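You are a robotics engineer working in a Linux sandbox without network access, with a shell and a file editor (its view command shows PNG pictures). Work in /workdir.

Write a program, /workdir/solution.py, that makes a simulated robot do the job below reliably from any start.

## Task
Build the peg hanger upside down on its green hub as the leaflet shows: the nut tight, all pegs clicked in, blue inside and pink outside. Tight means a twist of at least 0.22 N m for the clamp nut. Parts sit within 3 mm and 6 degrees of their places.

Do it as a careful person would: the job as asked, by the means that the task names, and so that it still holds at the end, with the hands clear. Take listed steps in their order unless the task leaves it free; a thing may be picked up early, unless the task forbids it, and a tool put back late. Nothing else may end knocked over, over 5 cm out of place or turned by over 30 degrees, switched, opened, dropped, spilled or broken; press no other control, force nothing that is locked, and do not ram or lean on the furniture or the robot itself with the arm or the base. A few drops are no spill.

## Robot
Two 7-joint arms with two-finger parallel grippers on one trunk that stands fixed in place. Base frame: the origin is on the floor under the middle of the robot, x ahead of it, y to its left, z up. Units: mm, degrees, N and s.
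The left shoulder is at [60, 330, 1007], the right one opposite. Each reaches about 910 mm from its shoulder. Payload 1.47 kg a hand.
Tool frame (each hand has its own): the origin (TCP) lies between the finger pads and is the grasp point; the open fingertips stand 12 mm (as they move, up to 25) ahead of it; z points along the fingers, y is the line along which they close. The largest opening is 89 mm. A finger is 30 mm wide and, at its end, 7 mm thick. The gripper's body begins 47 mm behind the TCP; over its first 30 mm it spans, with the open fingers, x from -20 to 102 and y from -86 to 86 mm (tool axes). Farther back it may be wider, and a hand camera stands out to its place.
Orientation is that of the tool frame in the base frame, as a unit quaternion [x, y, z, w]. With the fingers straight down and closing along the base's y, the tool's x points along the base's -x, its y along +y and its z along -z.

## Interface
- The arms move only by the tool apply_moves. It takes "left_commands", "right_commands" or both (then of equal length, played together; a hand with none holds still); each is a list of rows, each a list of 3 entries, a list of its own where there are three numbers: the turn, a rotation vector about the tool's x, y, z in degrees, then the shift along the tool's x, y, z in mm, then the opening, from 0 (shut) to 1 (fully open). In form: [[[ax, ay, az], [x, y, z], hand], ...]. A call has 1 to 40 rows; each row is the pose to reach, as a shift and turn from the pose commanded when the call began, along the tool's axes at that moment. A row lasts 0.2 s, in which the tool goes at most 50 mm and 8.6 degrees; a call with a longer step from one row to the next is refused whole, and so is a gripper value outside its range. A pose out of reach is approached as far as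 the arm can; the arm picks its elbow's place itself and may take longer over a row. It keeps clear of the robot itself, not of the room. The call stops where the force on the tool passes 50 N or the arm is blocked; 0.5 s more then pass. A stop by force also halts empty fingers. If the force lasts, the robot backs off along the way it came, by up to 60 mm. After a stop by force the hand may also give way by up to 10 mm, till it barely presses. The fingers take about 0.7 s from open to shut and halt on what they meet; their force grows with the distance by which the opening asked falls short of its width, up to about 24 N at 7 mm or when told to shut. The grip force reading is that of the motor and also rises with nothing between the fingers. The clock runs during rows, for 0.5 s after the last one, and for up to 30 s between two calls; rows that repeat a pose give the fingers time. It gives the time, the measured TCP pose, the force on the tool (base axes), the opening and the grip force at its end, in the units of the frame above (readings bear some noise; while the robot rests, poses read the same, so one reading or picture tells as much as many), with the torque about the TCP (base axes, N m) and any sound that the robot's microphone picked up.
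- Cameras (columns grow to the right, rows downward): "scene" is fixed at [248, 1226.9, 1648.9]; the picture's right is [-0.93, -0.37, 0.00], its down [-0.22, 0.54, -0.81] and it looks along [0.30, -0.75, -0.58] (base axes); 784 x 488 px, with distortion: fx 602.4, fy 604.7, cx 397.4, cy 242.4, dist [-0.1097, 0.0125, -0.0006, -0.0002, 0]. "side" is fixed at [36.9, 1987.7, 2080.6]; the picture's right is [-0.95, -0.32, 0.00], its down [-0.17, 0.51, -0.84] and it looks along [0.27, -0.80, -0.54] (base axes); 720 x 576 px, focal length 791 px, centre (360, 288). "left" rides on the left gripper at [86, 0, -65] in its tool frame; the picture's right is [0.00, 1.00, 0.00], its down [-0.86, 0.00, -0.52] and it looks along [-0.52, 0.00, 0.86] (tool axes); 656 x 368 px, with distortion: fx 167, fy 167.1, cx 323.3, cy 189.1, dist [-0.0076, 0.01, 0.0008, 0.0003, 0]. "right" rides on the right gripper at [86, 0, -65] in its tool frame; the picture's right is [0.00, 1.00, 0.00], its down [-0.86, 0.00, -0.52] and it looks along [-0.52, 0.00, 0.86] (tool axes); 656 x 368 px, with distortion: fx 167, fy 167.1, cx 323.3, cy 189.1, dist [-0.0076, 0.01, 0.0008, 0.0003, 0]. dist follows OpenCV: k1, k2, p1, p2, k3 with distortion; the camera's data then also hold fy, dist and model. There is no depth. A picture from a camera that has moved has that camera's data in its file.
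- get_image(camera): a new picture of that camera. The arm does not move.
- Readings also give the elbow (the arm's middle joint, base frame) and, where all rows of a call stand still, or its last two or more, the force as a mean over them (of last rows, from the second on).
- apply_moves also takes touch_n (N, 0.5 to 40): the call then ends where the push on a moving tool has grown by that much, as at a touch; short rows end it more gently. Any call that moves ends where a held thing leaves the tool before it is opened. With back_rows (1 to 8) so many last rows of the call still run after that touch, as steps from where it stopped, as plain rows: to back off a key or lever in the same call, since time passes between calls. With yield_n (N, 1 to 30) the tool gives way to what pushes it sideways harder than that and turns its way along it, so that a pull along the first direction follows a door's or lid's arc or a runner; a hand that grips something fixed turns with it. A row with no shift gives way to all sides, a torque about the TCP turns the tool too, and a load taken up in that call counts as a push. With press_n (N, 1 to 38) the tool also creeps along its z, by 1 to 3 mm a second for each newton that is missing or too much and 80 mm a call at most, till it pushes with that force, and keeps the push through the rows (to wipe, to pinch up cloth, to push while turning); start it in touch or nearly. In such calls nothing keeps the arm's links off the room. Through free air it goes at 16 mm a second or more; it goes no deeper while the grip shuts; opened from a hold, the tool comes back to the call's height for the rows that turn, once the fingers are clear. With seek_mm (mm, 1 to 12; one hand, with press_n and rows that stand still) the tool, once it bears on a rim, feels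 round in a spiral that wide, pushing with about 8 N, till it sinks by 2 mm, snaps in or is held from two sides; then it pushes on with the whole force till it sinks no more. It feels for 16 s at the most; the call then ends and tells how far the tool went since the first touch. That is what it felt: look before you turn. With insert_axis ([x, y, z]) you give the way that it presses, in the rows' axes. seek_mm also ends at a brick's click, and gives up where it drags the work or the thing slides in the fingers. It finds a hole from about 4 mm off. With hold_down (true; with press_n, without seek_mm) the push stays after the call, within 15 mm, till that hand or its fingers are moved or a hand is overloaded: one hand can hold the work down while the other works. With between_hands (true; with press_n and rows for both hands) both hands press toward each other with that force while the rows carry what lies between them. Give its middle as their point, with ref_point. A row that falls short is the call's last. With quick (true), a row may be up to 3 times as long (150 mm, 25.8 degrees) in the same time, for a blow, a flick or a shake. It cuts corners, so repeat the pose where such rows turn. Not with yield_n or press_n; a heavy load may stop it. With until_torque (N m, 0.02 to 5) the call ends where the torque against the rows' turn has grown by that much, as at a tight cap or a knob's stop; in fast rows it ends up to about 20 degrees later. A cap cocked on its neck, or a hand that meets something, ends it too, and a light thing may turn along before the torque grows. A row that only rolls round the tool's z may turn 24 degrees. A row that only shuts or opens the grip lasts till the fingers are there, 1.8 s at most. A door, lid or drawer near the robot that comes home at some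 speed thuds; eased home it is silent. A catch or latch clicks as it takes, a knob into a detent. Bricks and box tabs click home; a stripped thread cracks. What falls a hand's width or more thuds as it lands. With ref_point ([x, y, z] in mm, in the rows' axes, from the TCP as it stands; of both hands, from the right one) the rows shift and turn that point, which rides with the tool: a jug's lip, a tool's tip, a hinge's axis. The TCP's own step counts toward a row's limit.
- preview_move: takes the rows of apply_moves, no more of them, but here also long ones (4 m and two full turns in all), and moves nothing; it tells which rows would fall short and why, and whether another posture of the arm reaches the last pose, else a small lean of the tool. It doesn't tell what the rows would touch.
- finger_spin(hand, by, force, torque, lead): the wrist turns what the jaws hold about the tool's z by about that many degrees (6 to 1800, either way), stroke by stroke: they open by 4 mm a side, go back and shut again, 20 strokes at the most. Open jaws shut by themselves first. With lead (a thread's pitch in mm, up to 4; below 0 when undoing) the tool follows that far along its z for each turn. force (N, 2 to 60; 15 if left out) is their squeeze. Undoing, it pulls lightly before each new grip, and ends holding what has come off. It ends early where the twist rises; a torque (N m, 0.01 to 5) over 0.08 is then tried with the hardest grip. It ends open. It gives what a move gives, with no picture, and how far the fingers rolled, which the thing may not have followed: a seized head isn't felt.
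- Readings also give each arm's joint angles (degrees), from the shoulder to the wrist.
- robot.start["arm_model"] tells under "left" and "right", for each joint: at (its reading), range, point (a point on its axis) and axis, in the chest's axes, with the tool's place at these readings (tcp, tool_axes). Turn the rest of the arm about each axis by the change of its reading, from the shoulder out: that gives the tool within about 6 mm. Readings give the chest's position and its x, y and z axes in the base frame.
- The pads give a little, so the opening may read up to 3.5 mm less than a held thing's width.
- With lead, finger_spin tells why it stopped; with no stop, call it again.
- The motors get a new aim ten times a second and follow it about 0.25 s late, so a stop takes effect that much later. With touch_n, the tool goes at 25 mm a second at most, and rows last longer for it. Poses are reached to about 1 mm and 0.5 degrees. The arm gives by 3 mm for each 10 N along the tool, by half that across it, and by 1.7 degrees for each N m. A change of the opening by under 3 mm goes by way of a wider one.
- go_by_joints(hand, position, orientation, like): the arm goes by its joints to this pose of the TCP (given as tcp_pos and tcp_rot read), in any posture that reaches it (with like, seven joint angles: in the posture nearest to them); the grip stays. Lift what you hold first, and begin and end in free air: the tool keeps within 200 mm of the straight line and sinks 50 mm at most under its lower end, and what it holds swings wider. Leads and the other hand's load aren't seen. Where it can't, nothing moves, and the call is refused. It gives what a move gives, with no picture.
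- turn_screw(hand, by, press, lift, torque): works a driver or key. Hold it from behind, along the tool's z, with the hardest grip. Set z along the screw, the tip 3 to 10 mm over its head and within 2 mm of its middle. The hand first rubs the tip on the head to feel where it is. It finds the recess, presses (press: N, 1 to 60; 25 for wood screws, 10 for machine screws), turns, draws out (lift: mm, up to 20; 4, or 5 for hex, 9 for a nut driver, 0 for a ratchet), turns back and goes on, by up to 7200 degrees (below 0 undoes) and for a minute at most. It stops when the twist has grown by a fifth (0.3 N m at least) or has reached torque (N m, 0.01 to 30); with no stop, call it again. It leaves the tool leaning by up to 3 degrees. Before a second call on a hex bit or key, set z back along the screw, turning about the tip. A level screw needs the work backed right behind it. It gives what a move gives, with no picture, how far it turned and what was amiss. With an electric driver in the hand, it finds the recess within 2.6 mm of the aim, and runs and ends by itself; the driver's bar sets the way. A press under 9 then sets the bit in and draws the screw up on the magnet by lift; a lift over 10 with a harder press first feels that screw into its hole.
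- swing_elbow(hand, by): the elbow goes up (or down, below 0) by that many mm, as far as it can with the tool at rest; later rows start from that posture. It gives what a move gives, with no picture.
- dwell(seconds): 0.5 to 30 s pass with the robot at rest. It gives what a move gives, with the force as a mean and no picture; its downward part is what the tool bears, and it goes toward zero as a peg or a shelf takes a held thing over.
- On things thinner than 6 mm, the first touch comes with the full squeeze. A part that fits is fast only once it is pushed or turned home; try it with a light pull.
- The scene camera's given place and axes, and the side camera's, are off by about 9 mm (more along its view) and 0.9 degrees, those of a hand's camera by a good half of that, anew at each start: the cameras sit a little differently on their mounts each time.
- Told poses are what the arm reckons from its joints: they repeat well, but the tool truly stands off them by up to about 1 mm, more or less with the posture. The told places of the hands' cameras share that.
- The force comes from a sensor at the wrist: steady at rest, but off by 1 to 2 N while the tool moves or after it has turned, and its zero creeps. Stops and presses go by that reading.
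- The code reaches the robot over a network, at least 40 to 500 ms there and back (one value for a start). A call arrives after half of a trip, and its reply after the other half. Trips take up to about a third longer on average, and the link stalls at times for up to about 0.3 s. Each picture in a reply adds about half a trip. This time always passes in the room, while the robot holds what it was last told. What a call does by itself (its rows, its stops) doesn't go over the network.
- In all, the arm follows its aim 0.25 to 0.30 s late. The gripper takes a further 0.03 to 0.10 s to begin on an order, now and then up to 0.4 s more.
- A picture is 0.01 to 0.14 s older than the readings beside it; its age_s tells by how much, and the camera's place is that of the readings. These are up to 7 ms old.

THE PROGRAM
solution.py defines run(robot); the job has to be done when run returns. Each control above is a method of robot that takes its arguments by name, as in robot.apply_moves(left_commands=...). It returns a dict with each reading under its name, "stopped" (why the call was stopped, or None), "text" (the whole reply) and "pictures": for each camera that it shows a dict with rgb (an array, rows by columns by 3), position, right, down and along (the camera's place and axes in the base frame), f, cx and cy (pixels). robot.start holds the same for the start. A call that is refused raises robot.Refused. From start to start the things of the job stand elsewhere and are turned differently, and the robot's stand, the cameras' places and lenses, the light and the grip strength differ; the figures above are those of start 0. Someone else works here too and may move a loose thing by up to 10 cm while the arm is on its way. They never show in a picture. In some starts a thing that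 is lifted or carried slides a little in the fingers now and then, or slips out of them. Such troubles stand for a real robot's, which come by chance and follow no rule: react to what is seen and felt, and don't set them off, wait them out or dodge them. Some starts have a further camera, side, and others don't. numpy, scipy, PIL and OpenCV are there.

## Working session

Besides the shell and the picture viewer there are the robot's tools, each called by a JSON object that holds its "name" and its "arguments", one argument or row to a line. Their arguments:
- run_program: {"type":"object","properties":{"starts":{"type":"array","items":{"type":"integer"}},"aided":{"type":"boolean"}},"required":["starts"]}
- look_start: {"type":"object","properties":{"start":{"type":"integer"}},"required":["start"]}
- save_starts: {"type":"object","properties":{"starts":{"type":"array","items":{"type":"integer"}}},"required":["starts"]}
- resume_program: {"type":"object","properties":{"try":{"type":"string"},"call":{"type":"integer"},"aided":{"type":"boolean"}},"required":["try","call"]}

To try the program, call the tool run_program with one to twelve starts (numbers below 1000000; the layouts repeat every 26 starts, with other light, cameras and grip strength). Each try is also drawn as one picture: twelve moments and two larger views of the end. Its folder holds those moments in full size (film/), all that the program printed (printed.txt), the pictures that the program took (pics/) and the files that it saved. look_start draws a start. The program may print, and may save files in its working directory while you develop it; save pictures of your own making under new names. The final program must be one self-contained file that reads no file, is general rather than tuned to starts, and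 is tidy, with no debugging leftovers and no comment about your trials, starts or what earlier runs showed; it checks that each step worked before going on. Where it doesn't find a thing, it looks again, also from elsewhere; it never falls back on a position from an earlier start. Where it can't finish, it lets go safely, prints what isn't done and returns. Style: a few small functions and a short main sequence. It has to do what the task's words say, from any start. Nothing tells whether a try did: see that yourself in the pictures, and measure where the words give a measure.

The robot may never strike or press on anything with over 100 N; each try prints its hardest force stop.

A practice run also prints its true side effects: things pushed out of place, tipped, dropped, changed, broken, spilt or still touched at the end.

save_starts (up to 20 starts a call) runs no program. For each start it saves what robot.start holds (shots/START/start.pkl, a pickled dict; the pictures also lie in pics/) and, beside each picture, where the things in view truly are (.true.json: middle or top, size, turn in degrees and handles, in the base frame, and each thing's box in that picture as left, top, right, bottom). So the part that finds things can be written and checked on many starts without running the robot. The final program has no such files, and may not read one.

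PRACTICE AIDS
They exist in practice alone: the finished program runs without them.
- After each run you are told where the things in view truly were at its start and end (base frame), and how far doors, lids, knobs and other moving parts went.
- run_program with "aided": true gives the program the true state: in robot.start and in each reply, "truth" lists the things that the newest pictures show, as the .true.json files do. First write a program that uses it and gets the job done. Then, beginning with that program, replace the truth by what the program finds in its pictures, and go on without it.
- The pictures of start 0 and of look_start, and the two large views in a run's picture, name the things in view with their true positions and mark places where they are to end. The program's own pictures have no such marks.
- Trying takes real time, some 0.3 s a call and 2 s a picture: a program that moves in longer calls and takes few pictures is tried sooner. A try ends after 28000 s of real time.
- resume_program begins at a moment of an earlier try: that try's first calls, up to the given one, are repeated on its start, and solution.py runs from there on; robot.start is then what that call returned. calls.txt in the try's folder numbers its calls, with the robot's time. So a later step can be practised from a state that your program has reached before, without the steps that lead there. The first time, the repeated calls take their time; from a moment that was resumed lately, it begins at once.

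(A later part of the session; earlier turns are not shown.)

{"name": "run_program", "arguments": {
  "starts": [206,207,208,209,210,211,212,213,214,215,216,217]
}}

```text
start 206: the program ran to its end; ended at 1342 s after 708 calls; force stops 0; side effects: none; picture: runs/043_start206/film.png
truly, at the start (base frame, mm): hanger arm middle [478.0, 399.0, 727.0], turned -85.0 degrees; hanger arm middle [587.0, 206.0, 727.0], turned -71.0 degrees; hanger arm middle [587.0, 397.0, 727.0], turned -110.0 degrees; hanger arm middle [662.0, 322.0, 727.0], turned 89.0 degrees; hanger arm middle [706.0, 293.0, 727.0], turned -87.0 degrees; swivel peg middle [532.0, -285.0, 767.0], turned 0.0 degrees; swivel peg middle [580.0, -285.0, 767.0], turned 0.0 degrees; swivel peg middle [628.0, -345.0, 767.0], turned 0.0 degrees; swivel peg middle [676.0, -285.0, 767.0], turned 0.0 degrees; swivel peg middle [532.0, -345.0, 767.0], turned 0.0 degrees; swivel peg middle [724.0, -345.0, 767.0], turned 0.0 degrees; swivel peg middle [628.0, -285.0, 767.0], turned 0.0 degrees; swivel peg middle [724.0, -285.0, 767.0], turned 0.0 degrees; swivel peg middle [676.0, -345.0, 767.0], turned 0.0 degrees; swivel peg middle [580.0, -345.0, 767.0], turned 0.0 degrees; clamp nut middle [605.0, -477.0, 731.0], turned 50.0 degrees
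truly, at the end (base frame, mm): hanger arm middle [736.0, 1.0, 801.0], turned 0.0 degrees; hanger arm middle [673.0, -88.0, 801.0], turned -71.0 degrees; hanger arm middle [568.0, -56.0, 801.0], turned -143.0 degrees; hanger arm middle [567.0, 55.0, 801.0], turned 145.0 degrees; hanger arm middle [672.0, 90.0, 801.0], turned 73.0 degrees; swivel peg middle [674.0, 96.0, 840.0], turned -108.0 degrees; swivel peg middle [691.0, 151.0, 840.0], turned 72.0 degrees; swivel peg middle [563.0, -60.0, 840.0], turned 35.0 degrees; swivel peg middle [693.0, -149.0, 840.0], turned -72.0 degrees; swivel peg middle [675.0, -94.0, 840.0], turned -72.0 degrees; swivel peg middle [515.0, 92.0, 840.0], turned 145.0 degrees; swivel peg middle [743.0, 1.0, 840.0], turned 180.0 degrees; swivel peg middle [517.0, -94.0, 840.0], turned 35.0 degrees; swivel peg middle [562.0, 59.0, 840.0], turned 144.0 degrees; swivel peg middle [801.0, 1.0, 840.0], turned 0.0 degrees; clamp nut middle [643.0, 0.0, 817.0], turned 37.0 degrees
The peg hanger is built.

start 207: the program ran to its end; ended at 1245 s after 648 calls; force stops 0; side effects: none; picture: runs/043_start207/film.png
truly, at the start (base frame, mm): hanger arm middle [527.0, 87.0, 727.0], turned -101.0 degrees; hanger arm middle [657.0, 118.0, 727.0], turned -11.0 degrees; hanger arm middle [771.0, 138.0, 727.0], turned -88.0 degrees; hanger arm middle [663.0, 336.0, 727.0], turned 126.0 degrees; hanger arm middle [560.0, 321.0, 727.0], turned 80.0 degrees; swivel peg middle [582.0, -285.0, 767.0], turned 0.0 degrees; swivel peg middle [630.0, -285.0, 767.0], turned 0.0 degrees; swivel peg middle [678.0, -345.0, 767.0], turned 0.0 degrees; swivel peg middle [726.0, -285.0, 767.0], turned 0.0 degrees; swivel peg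 middle [582.0, -345.0, 767.0], turned 0.0 degrees; swivel peg middle [774.0, -345.0, 767.0], turned 0.0 degrees; swivel peg middle [678.0, -285.0, 767.0], turned 0.0 degrees; swivel peg middle [774.0, -285.0, 767.0], turned 0.0 degrees; swivel peg middle [726.0, -345.0, 767.0], turned 0.0 degrees; swivel peg middle [630.0, -345.0, 767.0], turned 0.0 degrees; clamp nut middle [610.0, -188.0, 731.0], turned 70.0 degrees
truly, at the end (base frame, mm): hanger arm middle [722.0, -89.0, 801.0], turned -72.0 degrees; hanger arm middle [617.0, -54.0, 801.0], turned -144.0 degrees; hanger arm middle [787.0, 1.0, 801.0], turned 1.0 degrees; hanger arm middle [723.0, 89.0, 801.0], turned 72.0 degrees; hanger arm middle [618.0, 55.0, 801.0], turned 144.0 degrees; swivel peg middle [794.0, 1.0, 840.0], turned 0.0 degrees; swivel peg middle [852.0, 1.0, 840.0], turned 0.0 degrees; swivel peg middle [613.0, 59.0, 840.0], turned 143.0 degrees; swivel peg middle [565.0, -91.0, 840.0], turned 37.0 degrees; swivel peg middle [725.0, 95.0, 840.0], turned 71.0 degrees; swivel peg middle [742.0, -150.0, 840.0], turned 108.0 degrees; swivel peg middle [612.0, -57.0, 840.0], turned 35.0 degrees; swivel peg middle [743.0, 150.0, 840.0], turned 70.0 degrees; swivel peg middle [724.0, -95.0, 840.0], turned -72.0 degrees; swivel peg middle [566.0, 93.0, 840.0], turned -37.0 degrees; clamp nut middle [693.0, 1.0, 817.0], turned 52.0 degrees
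The peg hanger is built.

start 208: the program ran to its end; ended at 1412 s after 707 calls; force stops 0; side effects: none; picture: runs/043_start208/film.png
truly, at the start (base frame, mm): hanger arm middle [537.0, 419.0, 727.0], turned 45.0 degrees; hanger arm middle [597.0, 323.0, 727.0], turned 175.0 degrees; hanger arm middle [500.0, 210.0, 727.0], turned 75.0 degrees; hanger arm middle [718.0, 401.0, 727.0], turned 175.0 degrees; hanger arm middle [779.0, 285.0, 727.0], turned 51.0 degrees; swivel peg middle [532.0, -185.0, 767.0], turned 0.0 degrees; swivel peg middle [580.0, -185.0, 767.0], turned 0.0 degrees; swivel peg middle [628.0, -245.0, 767.0], turned 0.0 degrees; swivel peg middle [676.0, -185.0, 767.0], turned 0.0 degrees; swivel peg middle [532.0, -245.0, 767.0], turned 0.0 degrees; swivel peg middle [724.0, -245.0, 767.0], turned 0.0 degrees; swivel peg middle [628.0, -185.0, 767.0], turned 0.0 degrees; swivel peg middle [724.0, -185.0, 767.0], turned 0.0 degrees; swivel peg middle [676.0, -245.0, 767.0], turned 0.0 degrees; swivel peg middle [580.0, -245.0, 767.0], turned 0.0 degrees; clamp nut middle [588.0, -83.0, 731.0], turned 47.0 degrees
truly, at the end (base frame, mm): hanger arm middle [566.0, 46.0, 801.0], turned -145.0 degrees; hanger arm middle [673.0, 188.0, 801.0], turned 71.0 degrees; hanger arm middle [671.0, 11.0, 801.0], turned -72.0 degrees; hanger arm middle [736.0, 100.0, 801.0], turned 0.0 degrees; hanger arm middle [568.0, 156.0, 801.0], turned 144.0 degrees; swivel peg middle [675.0, 194.0, 840.0], turned -109.0 degrees; swivel peg middle [695.0, 249.0, 840.0], turned -108.0 degrees; swivel peg middle [561.0, 43.0, 840.0], turned -145.0 degrees; swivel peg middle [691.0, -50.0, 840.0], turned -72.0 degrees; swivel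 peg middle [743.0, 100.0, 840.0], turned 1.0 degrees; swivel peg middle [516.0, 194.0, 840.0], turned 144.0 degrees; swivel peg middle [673.0, 5.0, 840.0], turned -72.0 degrees; swivel peg middle [513.0, 9.0, 840.0], turned 36.0 degrees; swivel peg middle [563.0, 160.0, 840.0], turned 144.0 degrees; swivel peg middle [801.0, 99.0, 840.0], turned 1.0 degrees; clamp nut middle [643.0, 100.0, 817.0], turned 35.0 degrees
Looking again: a part slipped out of the fingers.
The peg hanger is built.

start 209: the program ran to its end; ended at 1127 s after 575 calls; force stops 0; side effects: none; picture: runs/043_start209/film.png
truly, at the start (base frame, mm): hanger arm middle [475.0, 412.0, 727.0], turned 70.0 degrees; hanger arm middle [577.0, 201.0, 727.0], turned -100.0 degrees; hanger arm middle [622.0, 416.0, 727.0], turned 157.0 degrees; hanger arm middle [780.0, 361.0, 727.0], turned 108.0 degrees; hanger arm middle [753.0, 191.0, 727.0], turned -99.0 degrees; swivel peg middle [532.0, -235.0, 767.0], turned 0.0 degrees; swivel peg middle [580.0, -235.0, 767.0], turned 0.0 degrees; swivel peg middle [628.0, -295.0, 767.0], turned 0.0 degrees; swivel peg middle [676.0, -235.0, 767.0], turned 0.0 degrees; swivel peg middle [532.0, -295.0, 767.0], turned 0.0 degrees; swivel peg middle [724.0, -295.0, 767.0], turned 0.0 degrees; swivel peg middle [628.0, -235.0, 767.0], turned 0.0 degrees; swivel peg middle [724.0, -235.0, 767.0], turned 0.0 degrees; swivel peg middle [676.0, -295.0, 767.0], turned 0.0 degrees; swivel peg middle [580.0, -295.0, 767.0], turned 0.0 degrees; clamp nut middle [572.0, -91.0, 731.0], turned 21.0 degrees
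truly, at the end (base frame, mm): hanger arm middle [673.0, -38.0, 801.0], turned -72.0 degrees; hanger arm middle [671.0, 139.0, 801.0], turned 73.0 degrees; hanger arm middle [567.0, 105.0, 801.0], turned 145.0 degrees; hanger arm middle [568.0, -4.0, 801.0], turned -144.0 degrees; hanger arm middle [737.0, 51.0, 801.0], turned 1.0 degrees; swivel peg middle [743.0, 51.0, 840.0], turned 1.0 degrees; swivel peg middle [801.0, 53.0, 840.0], turned 1.0 degrees; swivel peg middle [562.0, -8.0, 840.0], turned 37.0 degrees; swivel peg middle [693.0, -99.0, 840.0], turned -72.0 degrees; swivel peg middle [675.0, -44.0, 840.0], turned -73.0 degrees; swivel peg middle [515.0, 142.0, 840.0], turned 144.0 degrees; swivel peg middle [673.0, 146.0, 840.0], turned 72.0 degrees; swivel peg middle [515.0, -42.0, 840.0], turned 37.0 degrees; swivel peg middle [562.0, 109.0, 840.0], turned 144.0 degrees; swivel peg middle [690.0, 201.0, 840.0], turned -108.0 degrees; clamp nut middle [643.0, 50.0, 817.0], turned 17.0 degrees
The peg hanger is built.

start 210: the program ran to its end; ended at 1694 s after 794 calls; force stops 0; side effects: none; picture: runs/043_start210/film.png
truly, at the start (base frame, mm): hanger arm middle [378.0, 383.0, 727.0], turned 81.0 degrees; hanger arm middle [451.0, 348.0, 727.0], turned 94.0 degrees; hanger arm middle [501.0, 318.0, 727.0], turned -95.0 degrees; hanger arm middle [586.0, 280.0, 727.0], turned 97.0 degrees; hanger arm middle [479.0, 131.0, 727.0], turned 1.0 degrees; swivel peg middle [432.0, -285.0, 767.0], turned 0.0 degrees; swivel peg middle [480.0, -285.0, 767.0], turned 0.0 degrees; swivel peg middle [528.0, -345.0, 767.0], turned 0.0 degrees; swivel peg middle [576.0, -285.0, 767.0], turned 0.0 degrees; swivel peg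 middle [432.0, -345.0, 767.0], turned 0.0 degrees; swivel peg middle [624.0, -345.0, 767.0], turned 0.0 degrees; swivel peg middle [528.0, -285.0, 767.0], turned 0.0 degrees; swivel peg middle [624.0, -285.0, 767.0], turned 0.0 degrees; swivel peg middle [576.0, -345.0, 767.0], turned 0.0 degrees; swivel peg middle [480.0, -345.0, 767.0], turned 0.0 degrees; clamp nut middle [464.0, -173.0, 731.0], turned 25.0 degrees
truly, at the end (base frame, mm): hanger arm middle [466.0, 54.0, 801.0], turned 144.0 degrees; hanger arm middle [571.0, -89.0, 801.0], turned -72.0 degrees; hanger arm middle [571.0, 88.0, 801.0], turned 72.0 degrees; hanger arm middle [636.0, 1.0, 801.0], turned 1.0 degrees; hanger arm middle [466.0, -55.0, 801.0], turned -144.0 degrees; swivel peg middle [573.0, -95.0, 840.0], turned -72.0 degrees; swivel peg middle [701.0, 1.0, 840.0], turned -179.0 degrees; swivel peg middle [643.0, 1.0, 840.0], turned -180.0 degrees; swivel peg middle [414.0, 92.0, 840.0], turned -36.0 degrees; swivel peg middle [461.0, -59.0, 840.0], turned 36.0 degrees; swivel peg middle [591.0, -150.0, 840.0], turned 108.0 degrees; swivel peg middle [461.0, 58.0, 840.0], turned 143.0 degrees; swivel peg middle [414.0, -93.0, 840.0], turned 36.0 degrees; swivel peg middle [573.0, 95.0, 840.0], turned 72.0 degrees; swivel peg middle [590.0, 150.0, 840.0], turned -107.0 degrees; clamp nut middle [542.0, 0.0, 817.0], turned 12.0 degrees
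Looking again: a part slipped out of the fingers.
The peg hanger is built.

start 211: the program ran to its end; ended at 1457 s after 634 calls; force stops 0; side effects: none; picture: runs/043_start211/film.png
truly, at the start (base frame, mm): hanger arm middle [339.0, 467.0, 727.0], turned 19.0 degrees; hanger arm middle [399.0, 168.0, 727.0], turned 178.0 degrees; hanger arm middle [380.0, 262.0, 727.0], turned -6.0 degrees; hanger arm middle [562.0, 181.0, 727.0], turned 37.0 degrees; hanger arm middle [491.0, 327.0, 727.0], turned -97.0 degrees; swivel peg middle [332.0, -235.0, 767.0], turned 0.0 degrees; swivel peg middle [380.0, -235.0, 767.0], turned 0.0 degrees; swivel peg middle [428.0, -295.0, 767.0], turned 0.0 degrees; swivel peg middle [476.0, -235.0, 767.0], turned 0.0 degrees; swivel peg middle [332.0, -295.0, 767.0], turned 0.0 degrees; swivel peg middle [524.0, -295.0, 767.0], turned 0.0 degrees; swivel peg middle [428.0, -235.0, 767.0], turned 0.0 degrees; swivel peg middle [524.0, -235.0, 767.0], turned 0.0 degrees; swivel peg middle [476.0, -295.0, 767.0], turned 0.0 degrees; swivel peg middle [380.0, -295.0, 767.0], turned 0.0 degrees; clamp nut middle [693.0, 9.0, 731.0], turned -32.0 degrees
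truly, at the end (base frame, mm): hanger arm middle [472.0, 140.0, 801.0], turned 72.0 degrees; hanger arm middle [472.0, -38.0, 801.0], turned -72.0 degrees; hanger arm middle [368.0, 106.0, 801.0], turned 144.0 degrees; hanger arm middle [368.0, -4.0, 801.0], turned -144.0 degrees; hanger arm middle [537.0, 51.0, 801.0], turned 0.0 degrees; swivel peg middle [363.0, 110.0, 840.0], turned -37.0 degrees; swivel peg middle [492.0, -99.0, 840.0], turned -71.0 degrees; swivel peg middle [544.0, 51.0, 840.0], turned -1.0 degrees; swivel peg middle [316.0, 144.0, 840.0], turned -37.0 degrees; swivel peg middle [363.0, -8.0, 840.0], turned 36.0 degrees; swivel peg middle [602.0, 51.0, 840.0], turned 0.0 degrees; swivel peg middle [474.0, -44.0, 840.0], turned -71.0 degrees; swivel peg middle [492.0, 202.0, 840.0], turned 72.0 degrees; swivel peg middle [474.0, 147.0, 840.0], turned 71.0 degrees; swivel peg middle [316.0, -42.0, 840.0], turned -143.0 degrees; clamp nut middle [443.0, 51.0, 817.0], turned -66.0 degrees
The peg hanger is built.

start 212: the program ran to its end; ended at 1205 s after 630 calls; force stops 0; side effects: none; picture: runs/043_start212/film.png
truly, at the start (base frame, mm): hanger arm middle [574.0, 166.0, 727.0], turned -161.0 degrees; hanger arm middle [802.0, 331.0, 727.0], turned -113.0 degrees; hanger arm middle [784.0, 102.0, 727.0], turned 129.0 degrees; hanger arm middle [461.0, 100.0, 727.0], turned -99.0 degrees; hanger arm middle [683.0, 301.0, 727.0], turned -97.0 degrees; swivel peg middle [532.0, -285.0, 767.0], turned 0.0 degrees; swivel peg middle [580.0, -285.0, 767.0], turned 0.0 degrees; swivel peg middle [628.0, -345.0, 767.0], turned 0.0 degrees; swivel peg middle [676.0, -285.0, 767.0], turned 0.0 degrees;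 swivel peg middle [532.0, -345.0, 767.0], turned 0.0 degrees; swivel peg middle [724.0, -345.0, 767.0], turned 0.0 degrees; swivel peg middle [628.0, -285.0, 767.0], turned 0.0 degrees; swivel peg middle [724.0, -285.0, 767.0], turned 0.0 degrees; swivel peg middle [676.0, -345.0, 767.0], turned 0.0 degrees; swivel peg middle [580.0, -345.0, 767.0], turned 0.0 degrees; clamp nut middle [519.0, -198.0, 731.0], turned -16.0 degrees
truly, at the end (base frame, mm): hanger arm middle [671.0, -89.0, 801.0], turned -73.0 degrees; hanger arm middle [568.0, 56.0, 801.0], turned 144.0 degrees; hanger arm middle [567.0, -54.0, 801.0], turned -144.0 degrees; hanger arm middle [736.0, 0.0, 801.0], turned 0.0 degrees; hanger arm middle [673.0, 89.0, 801.0], turned 72.0 degrees; swivel peg middle [675.0, 95.0, 840.0], turned -108.0 degrees; swivel peg middle [693.0, 150.0, 840.0], turned 72.0 degrees; swivel peg middle [562.0, -58.0, 840.0], turned 36.0 degrees; swivel peg middle [690.0, -151.0, 840.0], turned -72.0 degrees; swivel peg middle [673.0, -95.0, 840.0], turned -72.0 degrees; swivel peg middle [516.0, 94.0, 840.0], turned -38.0 degrees; swivel peg middle [743.0, 0.0, 840.0], turned -179.0 degrees; swivel peg middle [515.0, -92.0, 840.0], turned 35.0 degrees; swivel peg middle [562.0, 60.0, 840.0], turned 144.0 degrees; swivel peg middle [801.0, 0.0, 840.0], turned -1.0 degrees; clamp nut middle [643.0, 0.0, 817.0], turned -20.0 degrees
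The peg hanger is built.

start 213: the program ran to its end; ended at 1172 s after 596 calls; force stops 0; side effects: none; picture: runs/043_start213/film.png
truly, at the start (base frame, mm): hanger arm middle [386.0, 477.0, 727.0], turned 70.0 degrees; hanger arm middle [447.0, 447.0, 727.0], turned 90.0 degrees; hanger arm middle [434.0, 262.0, 727.0], turned -78.0 degrees; hanger arm middle [675.0, 219.0, 727.0], turned -95.0 degrees; hanger arm middle [533.0, 413.0, 727.0], turned 112.0 degrees; swivel peg middle [432.0, -185.0, 767.0], turned 0.0 degrees; swivel peg middle [480.0, -185.0, 767.0], turned 0.0 degrees; swivel peg middle [528.0, -245.0, 767.0], turned 0.0 degrees; swivel peg middle [576.0, -185.0, 767.0], turned 0.0 degrees; swivel peg middle [432.0, -245.0, 767.0], turned 0.0 degrees; swivel peg middle [624.0, -245.0, 767.0], turned 0.0 degrees; swivel peg middle [528.0, -185.0, 767.0], turned 0.0 degrees; swivel peg middle [624.0, -185.0, 767.0], turned 0.0 degrees; swivel peg middle [576.0, -245.0, 767.0], turned 0.0 degrees; swivel peg middle [480.0, -245.0, 767.0], turned 0.0 degrees; clamp nut middle [473.0, -94.0, 731.0], turned 87.0 degrees
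truly, at the end (base frame, mm): hanger arm middle [467.0, 46.0, 801.0], turned -144.0 degrees; hanger arm middle [466.0, 156.0, 801.0], turned 144.0 degrees; hanger arm middle [571.0, 12.0, 801.0], turned -71.0 degrees; hanger arm middle [571.0, 189.0, 801.0], turned 72.0 degrees; hanger arm middle [635.0, 101.0, 801.0], turned 0.0 degrees; swivel peg middle [573.0, 195.0, 840.0], turned 73.0 degrees; swivel peg middle [700.0, 101.0, 840.0], turned -179.0 degrees; swivel peg middle [461.0, 159.0, 840.0], turned 143.0 degrees; swivel peg middle [592.0, -49.0, 840.0], turned -72.0 degrees; swivel peg middle [642.0, 101.0, 840.0], turned 0.0 degrees; swivel peg middle [414.0, 193.0, 840.0], turned 144.0 degrees; swivel peg middle [574.0, 6.0, 840.0], turned -71.0 degrees; swivel peg middle [415.0, 8.0, 840.0], turned 36.0 degrees; swivel peg middle [462.0, 42.0, 840.0], turned 36.0 degrees; swivel peg middle [591.0, 251.0, 840.0], turned 72.0 degrees; clamp nut middle [542.0, 101.0, 817.0], turned 72.0 degrees
The peg hanger is built.

start 214: the program ran to its end; ended at 1381 s after 781 calls; force stops 0; side effects: none; picture: runs/043_start214/film.png
truly, at the start (base frame, mm): hanger arm middle [500.0, 424.0, 727.0], turned -81.0 degrees; hanger arm middle [308.0, 273.0, 727.0], turned -84.0 degrees; hanger arm middle [455.0, 182.0, 727.0], turned -96.0 degrees; hanger arm middle [639.0, 44.0, 727.0], turned 27.0 degrees; hanger arm middle [634.0, 177.0, 727.0], turned 40.0 degrees; swivel peg middle [382.0, -285.0, 767.0], turned 0.0 degrees; swivel peg middle [430.0, -285.0, 767.0], turned 0.0 degrees; swivel peg middle [478.0, -345.0, 767.0], turned 0.0 degrees; swivel peg middle [526.0, -285.0, 767.0], turned 0.0 degrees; swivel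 peg middle [382.0, -345.0, 767.0], turned 0.0 degrees; swivel peg middle [574.0, -345.0, 767.0], turned 0.0 degrees; swivel peg middle [478.0, -285.0, 767.0], turned 0.0 degrees; swivel peg middle [574.0, -285.0, 767.0], turned 0.0 degrees; swivel peg middle [526.0, -345.0, 767.0], turned 0.0 degrees; swivel peg middle [430.0, -345.0, 767.0], turned 0.0 degrees; clamp nut middle [420.0, -158.0, 731.0], turned -88.0 degrees
truly, at the end (base frame, mm): hanger arm middle [587.0, 0.0, 801.0], turned 0.0 degrees; hanger arm middle [417.0, -54.0, 801.0], turned -144.0 degrees; hanger arm middle [523.0, 90.0, 801.0], turned 72.0 degrees; hanger arm middle [521.0, -88.0, 801.0], turned -72.0 degrees; hanger arm middle [417.0, 56.0, 801.0], turned 144.0 degrees; swivel peg middle [412.0, -58.0, 840.0], turned -144.0 degrees; swivel peg middle [541.0, -149.0, 840.0], turned -72.0 degrees; swivel peg middle [525.0, 96.0, 840.0], turned 71.0 degrees; swivel peg middle [365.0, -92.0, 840.0], turned -144.0 degrees; swivel peg middle [593.0, 0.0, 840.0], turned 0.0 degrees; swivel peg middle [651.0, -1.0, 840.0], turned 180.0 degrees; swivel peg middle [412.0, 60.0, 840.0], turned 143.0 degrees; swivel peg middle [543.0, 151.0, 840.0], turned 72.0 degrees; swivel peg middle [523.0, -94.0, 840.0], turned -72.0 degrees; swivel peg middle [365.0, 94.0, 840.0], turned -37.0 degrees; clamp nut middle [493.0, 0.0, 817.0], turned -107.0 degrees
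Looking again: a part slipped out of the fingers.
The peg hanger is built.

start 215: the program ran to its end; ended at 1402 s after 777 calls; force stops 0; side effects: none; picture: runs/043_start215/film.png
truly, at the start (base frame, mm): hanger arm middle [608.0, 345.0, 727.0], turned -7.0 degrees; hanger arm middle [869.0, 300.0, 727.0], turned 87.0 degrees; hanger arm middle [611.0, 166.0, 727.0], turned -60.0 degrees; hanger arm middle [732.0, 339.0, 727.0], turned 91.0 degrees; hanger arm middle [806.0, 216.0, 727.0], turned 77.0 degrees; swivel peg middle [582.0, -285.0, 767.0], turned 0.0 degrees; swivel peg middle [630.0, -285.0, 767.0], turned 0.0 degrees; swivel peg middle [678.0, -345.0, 767.0], turned 0.0 degrees; swivel peg middle [726.0, -285.0, 767.0], turned 0.0 degrees; swivel peg middle [582.0, -345.0, 767.0], turned 0.0 degrees; swivel peg middle [774.0, -345.0, 767.0], turned 0.0 degrees; swivel peg middle [678.0, -285.0, 767.0], turned 0.0 degrees; swivel peg middle [774.0, -285.0, 767.0], turned 0.0 degrees; swivel peg middle [726.0, -345.0, 767.0], turned 0.0 degrees; swivel peg middle [630.0, -345.0, 767.0], turned 0.0 degrees; clamp nut middle [573.0, 21.0, 731.0], turned 97.0 degrees
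truly, at the end (base frame, mm): hanger arm middle [722.0, -88.0, 801.0], turned -72.0 degrees; hanger arm middle [618.0, 55.0, 801.0], turned 143.0 degrees; hanger arm middle [787.0, 1.0, 801.0], turned 1.0 degrees; hanger arm middle [723.0, 89.0, 801.0], turned 72.0 degrees; hanger arm middle [618.0, -54.0, 801.0], turned -144.0 degrees; swivel peg middle [793.0, 1.0, 840.0], turned -1.0 degrees; swivel peg middle [565.0, -91.0, 840.0], turned 36.0 degrees; swivel peg middle [613.0, 59.0, 840.0], turned 143.0 degrees; swivel peg middle [567.0, 94.0, 840.0], turned 144.0 degrees; swivel peg middle [725.0, 95.0, 840.0], turned -128.0 degrees; swivel peg middle [743.0, 151.0, 840.0], turned 72.0 degrees; swivel peg middle [613.0, -58.0, 840.0], turned 36.0 degrees; swivel peg middle [742.0, -149.0, 840.0], turned -72.0 degrees; swivel peg middle [724.0, -94.0, 840.0], turned -72.0 degrees; swivel peg middle [851.0, 2.0, 840.0], turned 1.0 degrees; clamp nut middle [693.0, 0.0, 817.0], turned 65.0 degrees
Looking again: a part slipped out of the fingers.
The peg hanger is built.

start 216: the program ran to its end; ended at 1134 s after 579 calls; force stops 0; side effects: none; picture: runs/043_start216/film.png
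truly, at the start (base frame, mm): hanger arm middle [449.0, 212.0, 727.0], turned -154.0 degrees; hanger arm middle [405.0, 415.0, 727.0], turned -61.0 degrees; hanger arm middle [501.0, 368.0, 727.0], turned 94.0 degrees; hanger arm middle [607.0, 423.0, 727.0], turned 166.0 degrees; hanger arm middle [636.0, 268.0, 727.0], turned 91.0 degrees; swivel peg middle [432.0, -235.0, 767.0], turned 0.0 degrees; swivel peg middle [480.0, -235.0, 767.0], turned 0.0 degrees; swivel peg middle [528.0, -295.0, 767.0], turned 0.0 degrees; swivel peg middle [576.0, -235.0, 767.0], turned 0.0 degrees; swivel peg middle [432.0, -295.0, 767.0], turned 0.0 degrees; swivel peg middle [624.0, -295.0, 767.0], turned 0.0 degrees; swivel peg middle [528.0, -235.0, 767.0], turned 0.0 degrees; swivel peg middle [624.0, -235.0, 767.0], turned 0.0 degrees; swivel peg middle [576.0, -295.0, 767.0], turned 0.0 degrees; swivel peg middle [480.0, -295.0, 767.0], turned 0.0 degrees; clamp nut middle [430.0, -125.0, 731.0], turned -44.0 degrees
truly, at the end (base frame, mm): hanger arm middle [468.0, -5.0, 801.0], turned -143.0 degrees; hanger arm middle [571.0, -38.0, 801.0], turned -72.0 degrees; hanger arm middle [467.0, 106.0, 801.0], turned 144.0 degrees; hanger arm middle [571.0, 140.0, 801.0], turned 72.0 degrees; hanger arm middle [636.0, 50.0, 801.0], turned 1.0 degrees; swivel peg middle [462.0, -8.0, 840.0], turned -143.0 degrees; swivel peg middle [701.0, 51.0, 840.0], turned -1.0 degrees; swivel peg middle [643.0, 50.0, 840.0], turned 1.0 degrees; swivel peg middle [592.0, -99.0, 840.0], turned -72.0 degrees; swivel peg middle [573.0, 146.0, 840.0], turned 72.0 degrees; swivel peg middle [415.0, 143.0, 840.0], turned 145.0 degrees; swivel peg middle [573.0, -44.0, 840.0], turned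 -73.0 degrees; swivel peg middle [416.0, -43.0, 840.0], turned 37.0 degrees; swivel peg middle [462.0, 109.0, 840.0], turned -36.0 degrees; swivel peg middle [591.0, 201.0, 840.0], turned -108.0 degrees; clamp nut middle [543.0, 50.0, 817.0], turned -47.0 degrees
The peg hanger is built.

start 217: the program ran to its end; ended at 1369 s after 655 calls; force stops 0; side effects: none; picture: runs/043_start217/film.png
truly, at the start (base frame, mm): hanger arm middle [481.0, 486.0, 727.0], turned 85.0 degrees; hanger arm middle [582.0, 331.0, 727.0], turned -177.0 degrees; hanger arm middle [560.0, 465.0, 727.0], turned 72.0 degrees; hanger arm middle [662.0, 518.0, 727.0], turned 98.0 degrees; hanger arm middle [766.0, 410.0, 727.0], turned -81.0 degrees; swivel peg middle [532.0, -135.0, 767.0], turned 0.0 degrees; swivel peg middle [580.0, -135.0, 767.0], turned 0.0 degrees; swivel peg middle [628.0, -195.0, 767.0], turned 0.0 degrees; swivel peg middle [676.0, -135.0, 767.0], turned 0.0 degrees; swivel peg middle [532.0, -195.0, 767.0], turned 0.0 degrees; swivel peg middle [724.0, -195.0, 767.0], turned 0.0 degrees; swivel peg middle [628.0, -135.0, 767.0], turned 0.0 degrees; swivel peg middle [724.0, -135.0, 767.0], turned 0.0 degrees; swivel peg middle [676.0, -195.0, 767.0], turned 0.0 degrees; swivel peg middle [580.0, -195.0, 767.0], turned 0.0 degrees; clamp nut middle [610.0, 33.0, 731.0], turned 153.0 degrees
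truly, at the end (base frame, mm): hanger arm middle [672.0, 61.0, 801.0], turned -72.0 degrees; hanger arm middle [567.0, 205.0, 801.0], turned 144.0 degrees; hanger arm middle [568.0, 95.0, 801.0], turned -143.0 degrees; hanger arm middle [672.0, 239.0, 801.0], turned 73.0 degrees; hanger arm middle [737.0, 149.0, 801.0], turned 0.0 degrees; swivel peg middle [675.0, 55.0, 840.0], turned -72.0 degrees; swivel peg middle [691.0, 301.0, 840.0], turned -108.0 degrees; swivel peg middle [674.0, 245.0, 840.0], turned 72.0 degrees; swivel peg middle [801.0, 149.0, 840.0], turned 0.0 degrees; swivel peg middle [743.0, 149.0, 840.0], turned -1.0 degrees; swivel peg middle [516.0, 56.0, 840.0], turned 37.0 degrees; swivel peg middle [562.0, 209.0, 840.0], turned 144.0 degrees; swivel peg middle [693.0, 0.0, 840.0], turned 109.0 degrees; swivel peg middle [563.0, 91.0, 840.0], turned 36.0 degrees; swivel peg middle [515.0, 242.0, 840.0], turned -35.0 degrees; clamp nut middle [643.0, 150.0, 817.0], turned 81.0 degrees
The peg hanger is built.
```

```bash
cd /workdir; cat > t115.py <<'E'
import glob,cv2,numpy as np,sys
ims=[]
for d in sorted(glob.glob(f'runs/{sys.argv[1]}_start*')):
    fs=sorted(glob.glob(d+'/pics/*.png'),key=lambda f:int(f.split('/')[-1].split('_')[0]))
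    im=cv2.imread(fs[-2])[20:330,160:500].copy(); cv2.putText(im,d[-3:],(5,20),0,.7,(0,255,255),2); ims.append(im)
cv2.imwrite('tmp/a.png',np.vstack([np.hstack(ims[i:i+4]) for i in range(0,12,4)]))
E
python3 t115.py 043; cmp solution.py runs/043_start206/solution.py && echo same
```

```text
same
```

View /workdir/tmp/a.png

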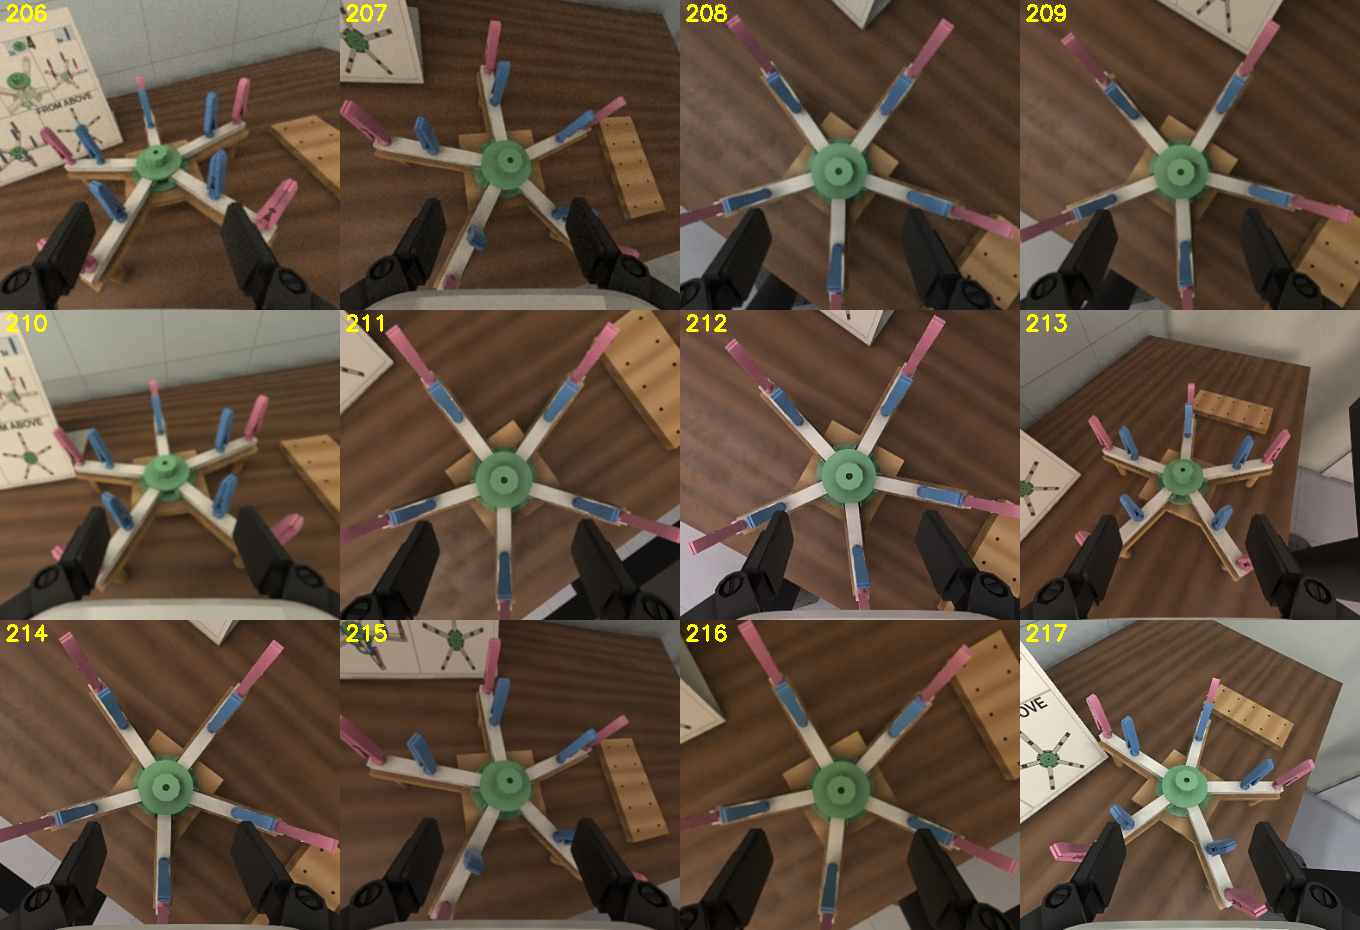

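```bash
cd /workdir; awk 'length>130 {print FILENAME": "FNR": "length": "$0}' solution.py; sed -n 1,40p solution.py; grep -n -i -E "open\(|pickle|start ?[0-9]|trial|debug|truth|TODO" solution.py; python3 -m pyflakes solution.py 2>&1 | head
```

```text
solution.py: 64: 132:     return np.asarray(points, float) @ pose[..., :3, :3].swapaxes(-1, -2) + (place(pose)[:, None] if pose.ndim > 2 else place(pose))
solution.py: 244: 132:     return spread * units, np.array([(abs(miss) < 0.8).sum() / len(edges[0]) for miss, edges in zip(misses(spread * units), found)])
solution.py: 347: 133:                 stopped = self.read(self.robot.go_by_joints(hand=self.name, position=place(poses[-1]).tolist(), like=joints.tolist(),
solution.py: 348: 132:                                                             orientation=Rotation.from_matrix(poses[-1, :3, :3]).as_quat().tolist()))
solution.py: 673: 131:     poses = find_pegs(pictures, points, kind) if kind in SOCKETS else (find_arms if kind == "arm" else find_nuts)(pictures, points)
solution.py: 685: 131:     """At each point, from -1 where the pictures look through it at the table to 1 where all show the colour; known points hide."""
solution.py: 702: 131:     middles = screw(np.c_[random.choice(points.reshape(-1, 3), 8000, p=weights / weights.sum()), random.normal(0, 180, (8000, 3))])
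solution.py: 1002: 131:     """The hand's route from just over a pick to free air; a part under the jig is drawn out, if need be first along its length."""
solution.py: 1041: 131:                 found[hand, i] = Pick(cost + hold.costs[i], hand, part, hold, hold.grips[i], opening, np.array([picks[i], *route]))
solution.py: 1082: 133:     i, j = min(pairs, key=lambda pair: apart(parts[pair[0]].pose @ MIDDLES[name], bench.hub.pose) if name == "arm" else -costs[pair])
solution.py: 1121: 131:     picks = [pick for kind in SOCKETS for peg in bench.loose(kind) if not peg.rest() for pick in pick_options(bench, peg).values()]
solution.py: 1254: 132:     seen, met = best_fit(pictures, guesses, (SOLIDS if part.rest() else PIECES)[part.kind], hold.spread, part.pose @ inv(hold.rest))
solution.py: 1635: 131:         missing = {name: count - sum(part.mounted and part.kind == name for part in bench.parts) for name, count in COUNTS.items()}
solution.py: 1636: 132:         print(f"Stopped: {trouble}. Not fitted:", ", ".join(f"{count} x {NAMES[name]}" for name, count in missing.items() if count))
"""Builds the peg hanger on its hub: five arms, the clamp nut, five blue and five pink pegs.

Poses are 4 x 4 matrices in the base frame (mm, degrees). Every place is measured with the hand
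cameras; only the sizes of the kit's parts and of the gripper are given.
"""
import contextlib
import copy
import functools
import itertools
import re
from collections import namedtuple

import cv2
import numpy as np
from scipy import ndimage
from scipy.optimize import least_squares, linear_sum_assignment
from scipy.spatial import ConvexHull, KDTree
from scipy.spatial.transform import Rotation

X, Y, Z = np.eye(3)


# ---------------------------------------------------------------- poses

def shift(x=0.0, y=0.0, z=0.0):
    pose = np.eye(4)
    pose[:3, 3] = x, y, z
    return pose


def turn(axis, degrees):
    """Rotation about a unit axis; an array of angles gives a stack of poses."""
    a, (x, y, z) = np.radians(degrees)[..., None, None], axis
    cross = np.array([[0, -z, y, 0], [z, 0, -x, 0], [-y, x, 0, 0], [0, 0, 0, 0]])
    return np.eye(4) + np.sin(a) * cross + (1 - np.cos(a)) * (cross @ cross)


def screw(numbers):
    """Pose from six numbers, a shift and a rotation vector; rows of them give a stack of poses."""
    pose = np.tile(np.eye(4), numbers.shape[:-1] + (1, 1))
234:    def misses(trial):
236:                for (picture, pose, _), (points, pixels, out, good) in zip(model(trial), found)]
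696:    """The part that best fills a carved grid, low down and with nothing round it, by rounds of random trials; and its score."""
771:    def is_open(self, points):
777:        return self.is_open(part.middle()) and all(np.linalg.norm(part.middle() - other.middle()) > 9 for other in self.parts)
870:        top, room = top[self.is_open(top)], points + np.arange(0, 160, cell)[:, None] * Z
872:        return search(np.where(self.is_open(points), carve(pictures, room, COLOURS[kind], self.points()), -1), room, kind)
918:                                    for part in find_upright(clear, points, kind) if self.is_open(part.middle())]
1028:        todo = np.array([i for i in range(len(hold.grips)) if (hand, i) not in found], int)
1029:        if len(hold.grips) - len(todo) > 40:
1032:        for i in todo[hand.reaches(picks[todo], RISE)]:
1050:        todo = np.array([i for i in usable if (hand, i) not in found], int)
1052:        for i in todo[hand.reaches(tools[todo], hold.clear)]:
1134:                and bench.from_edge(apply(pose, shape)).min() > 15 and bench.is_open(apply(pose, shape)).all())
python3.13: No module named pyflakes
```

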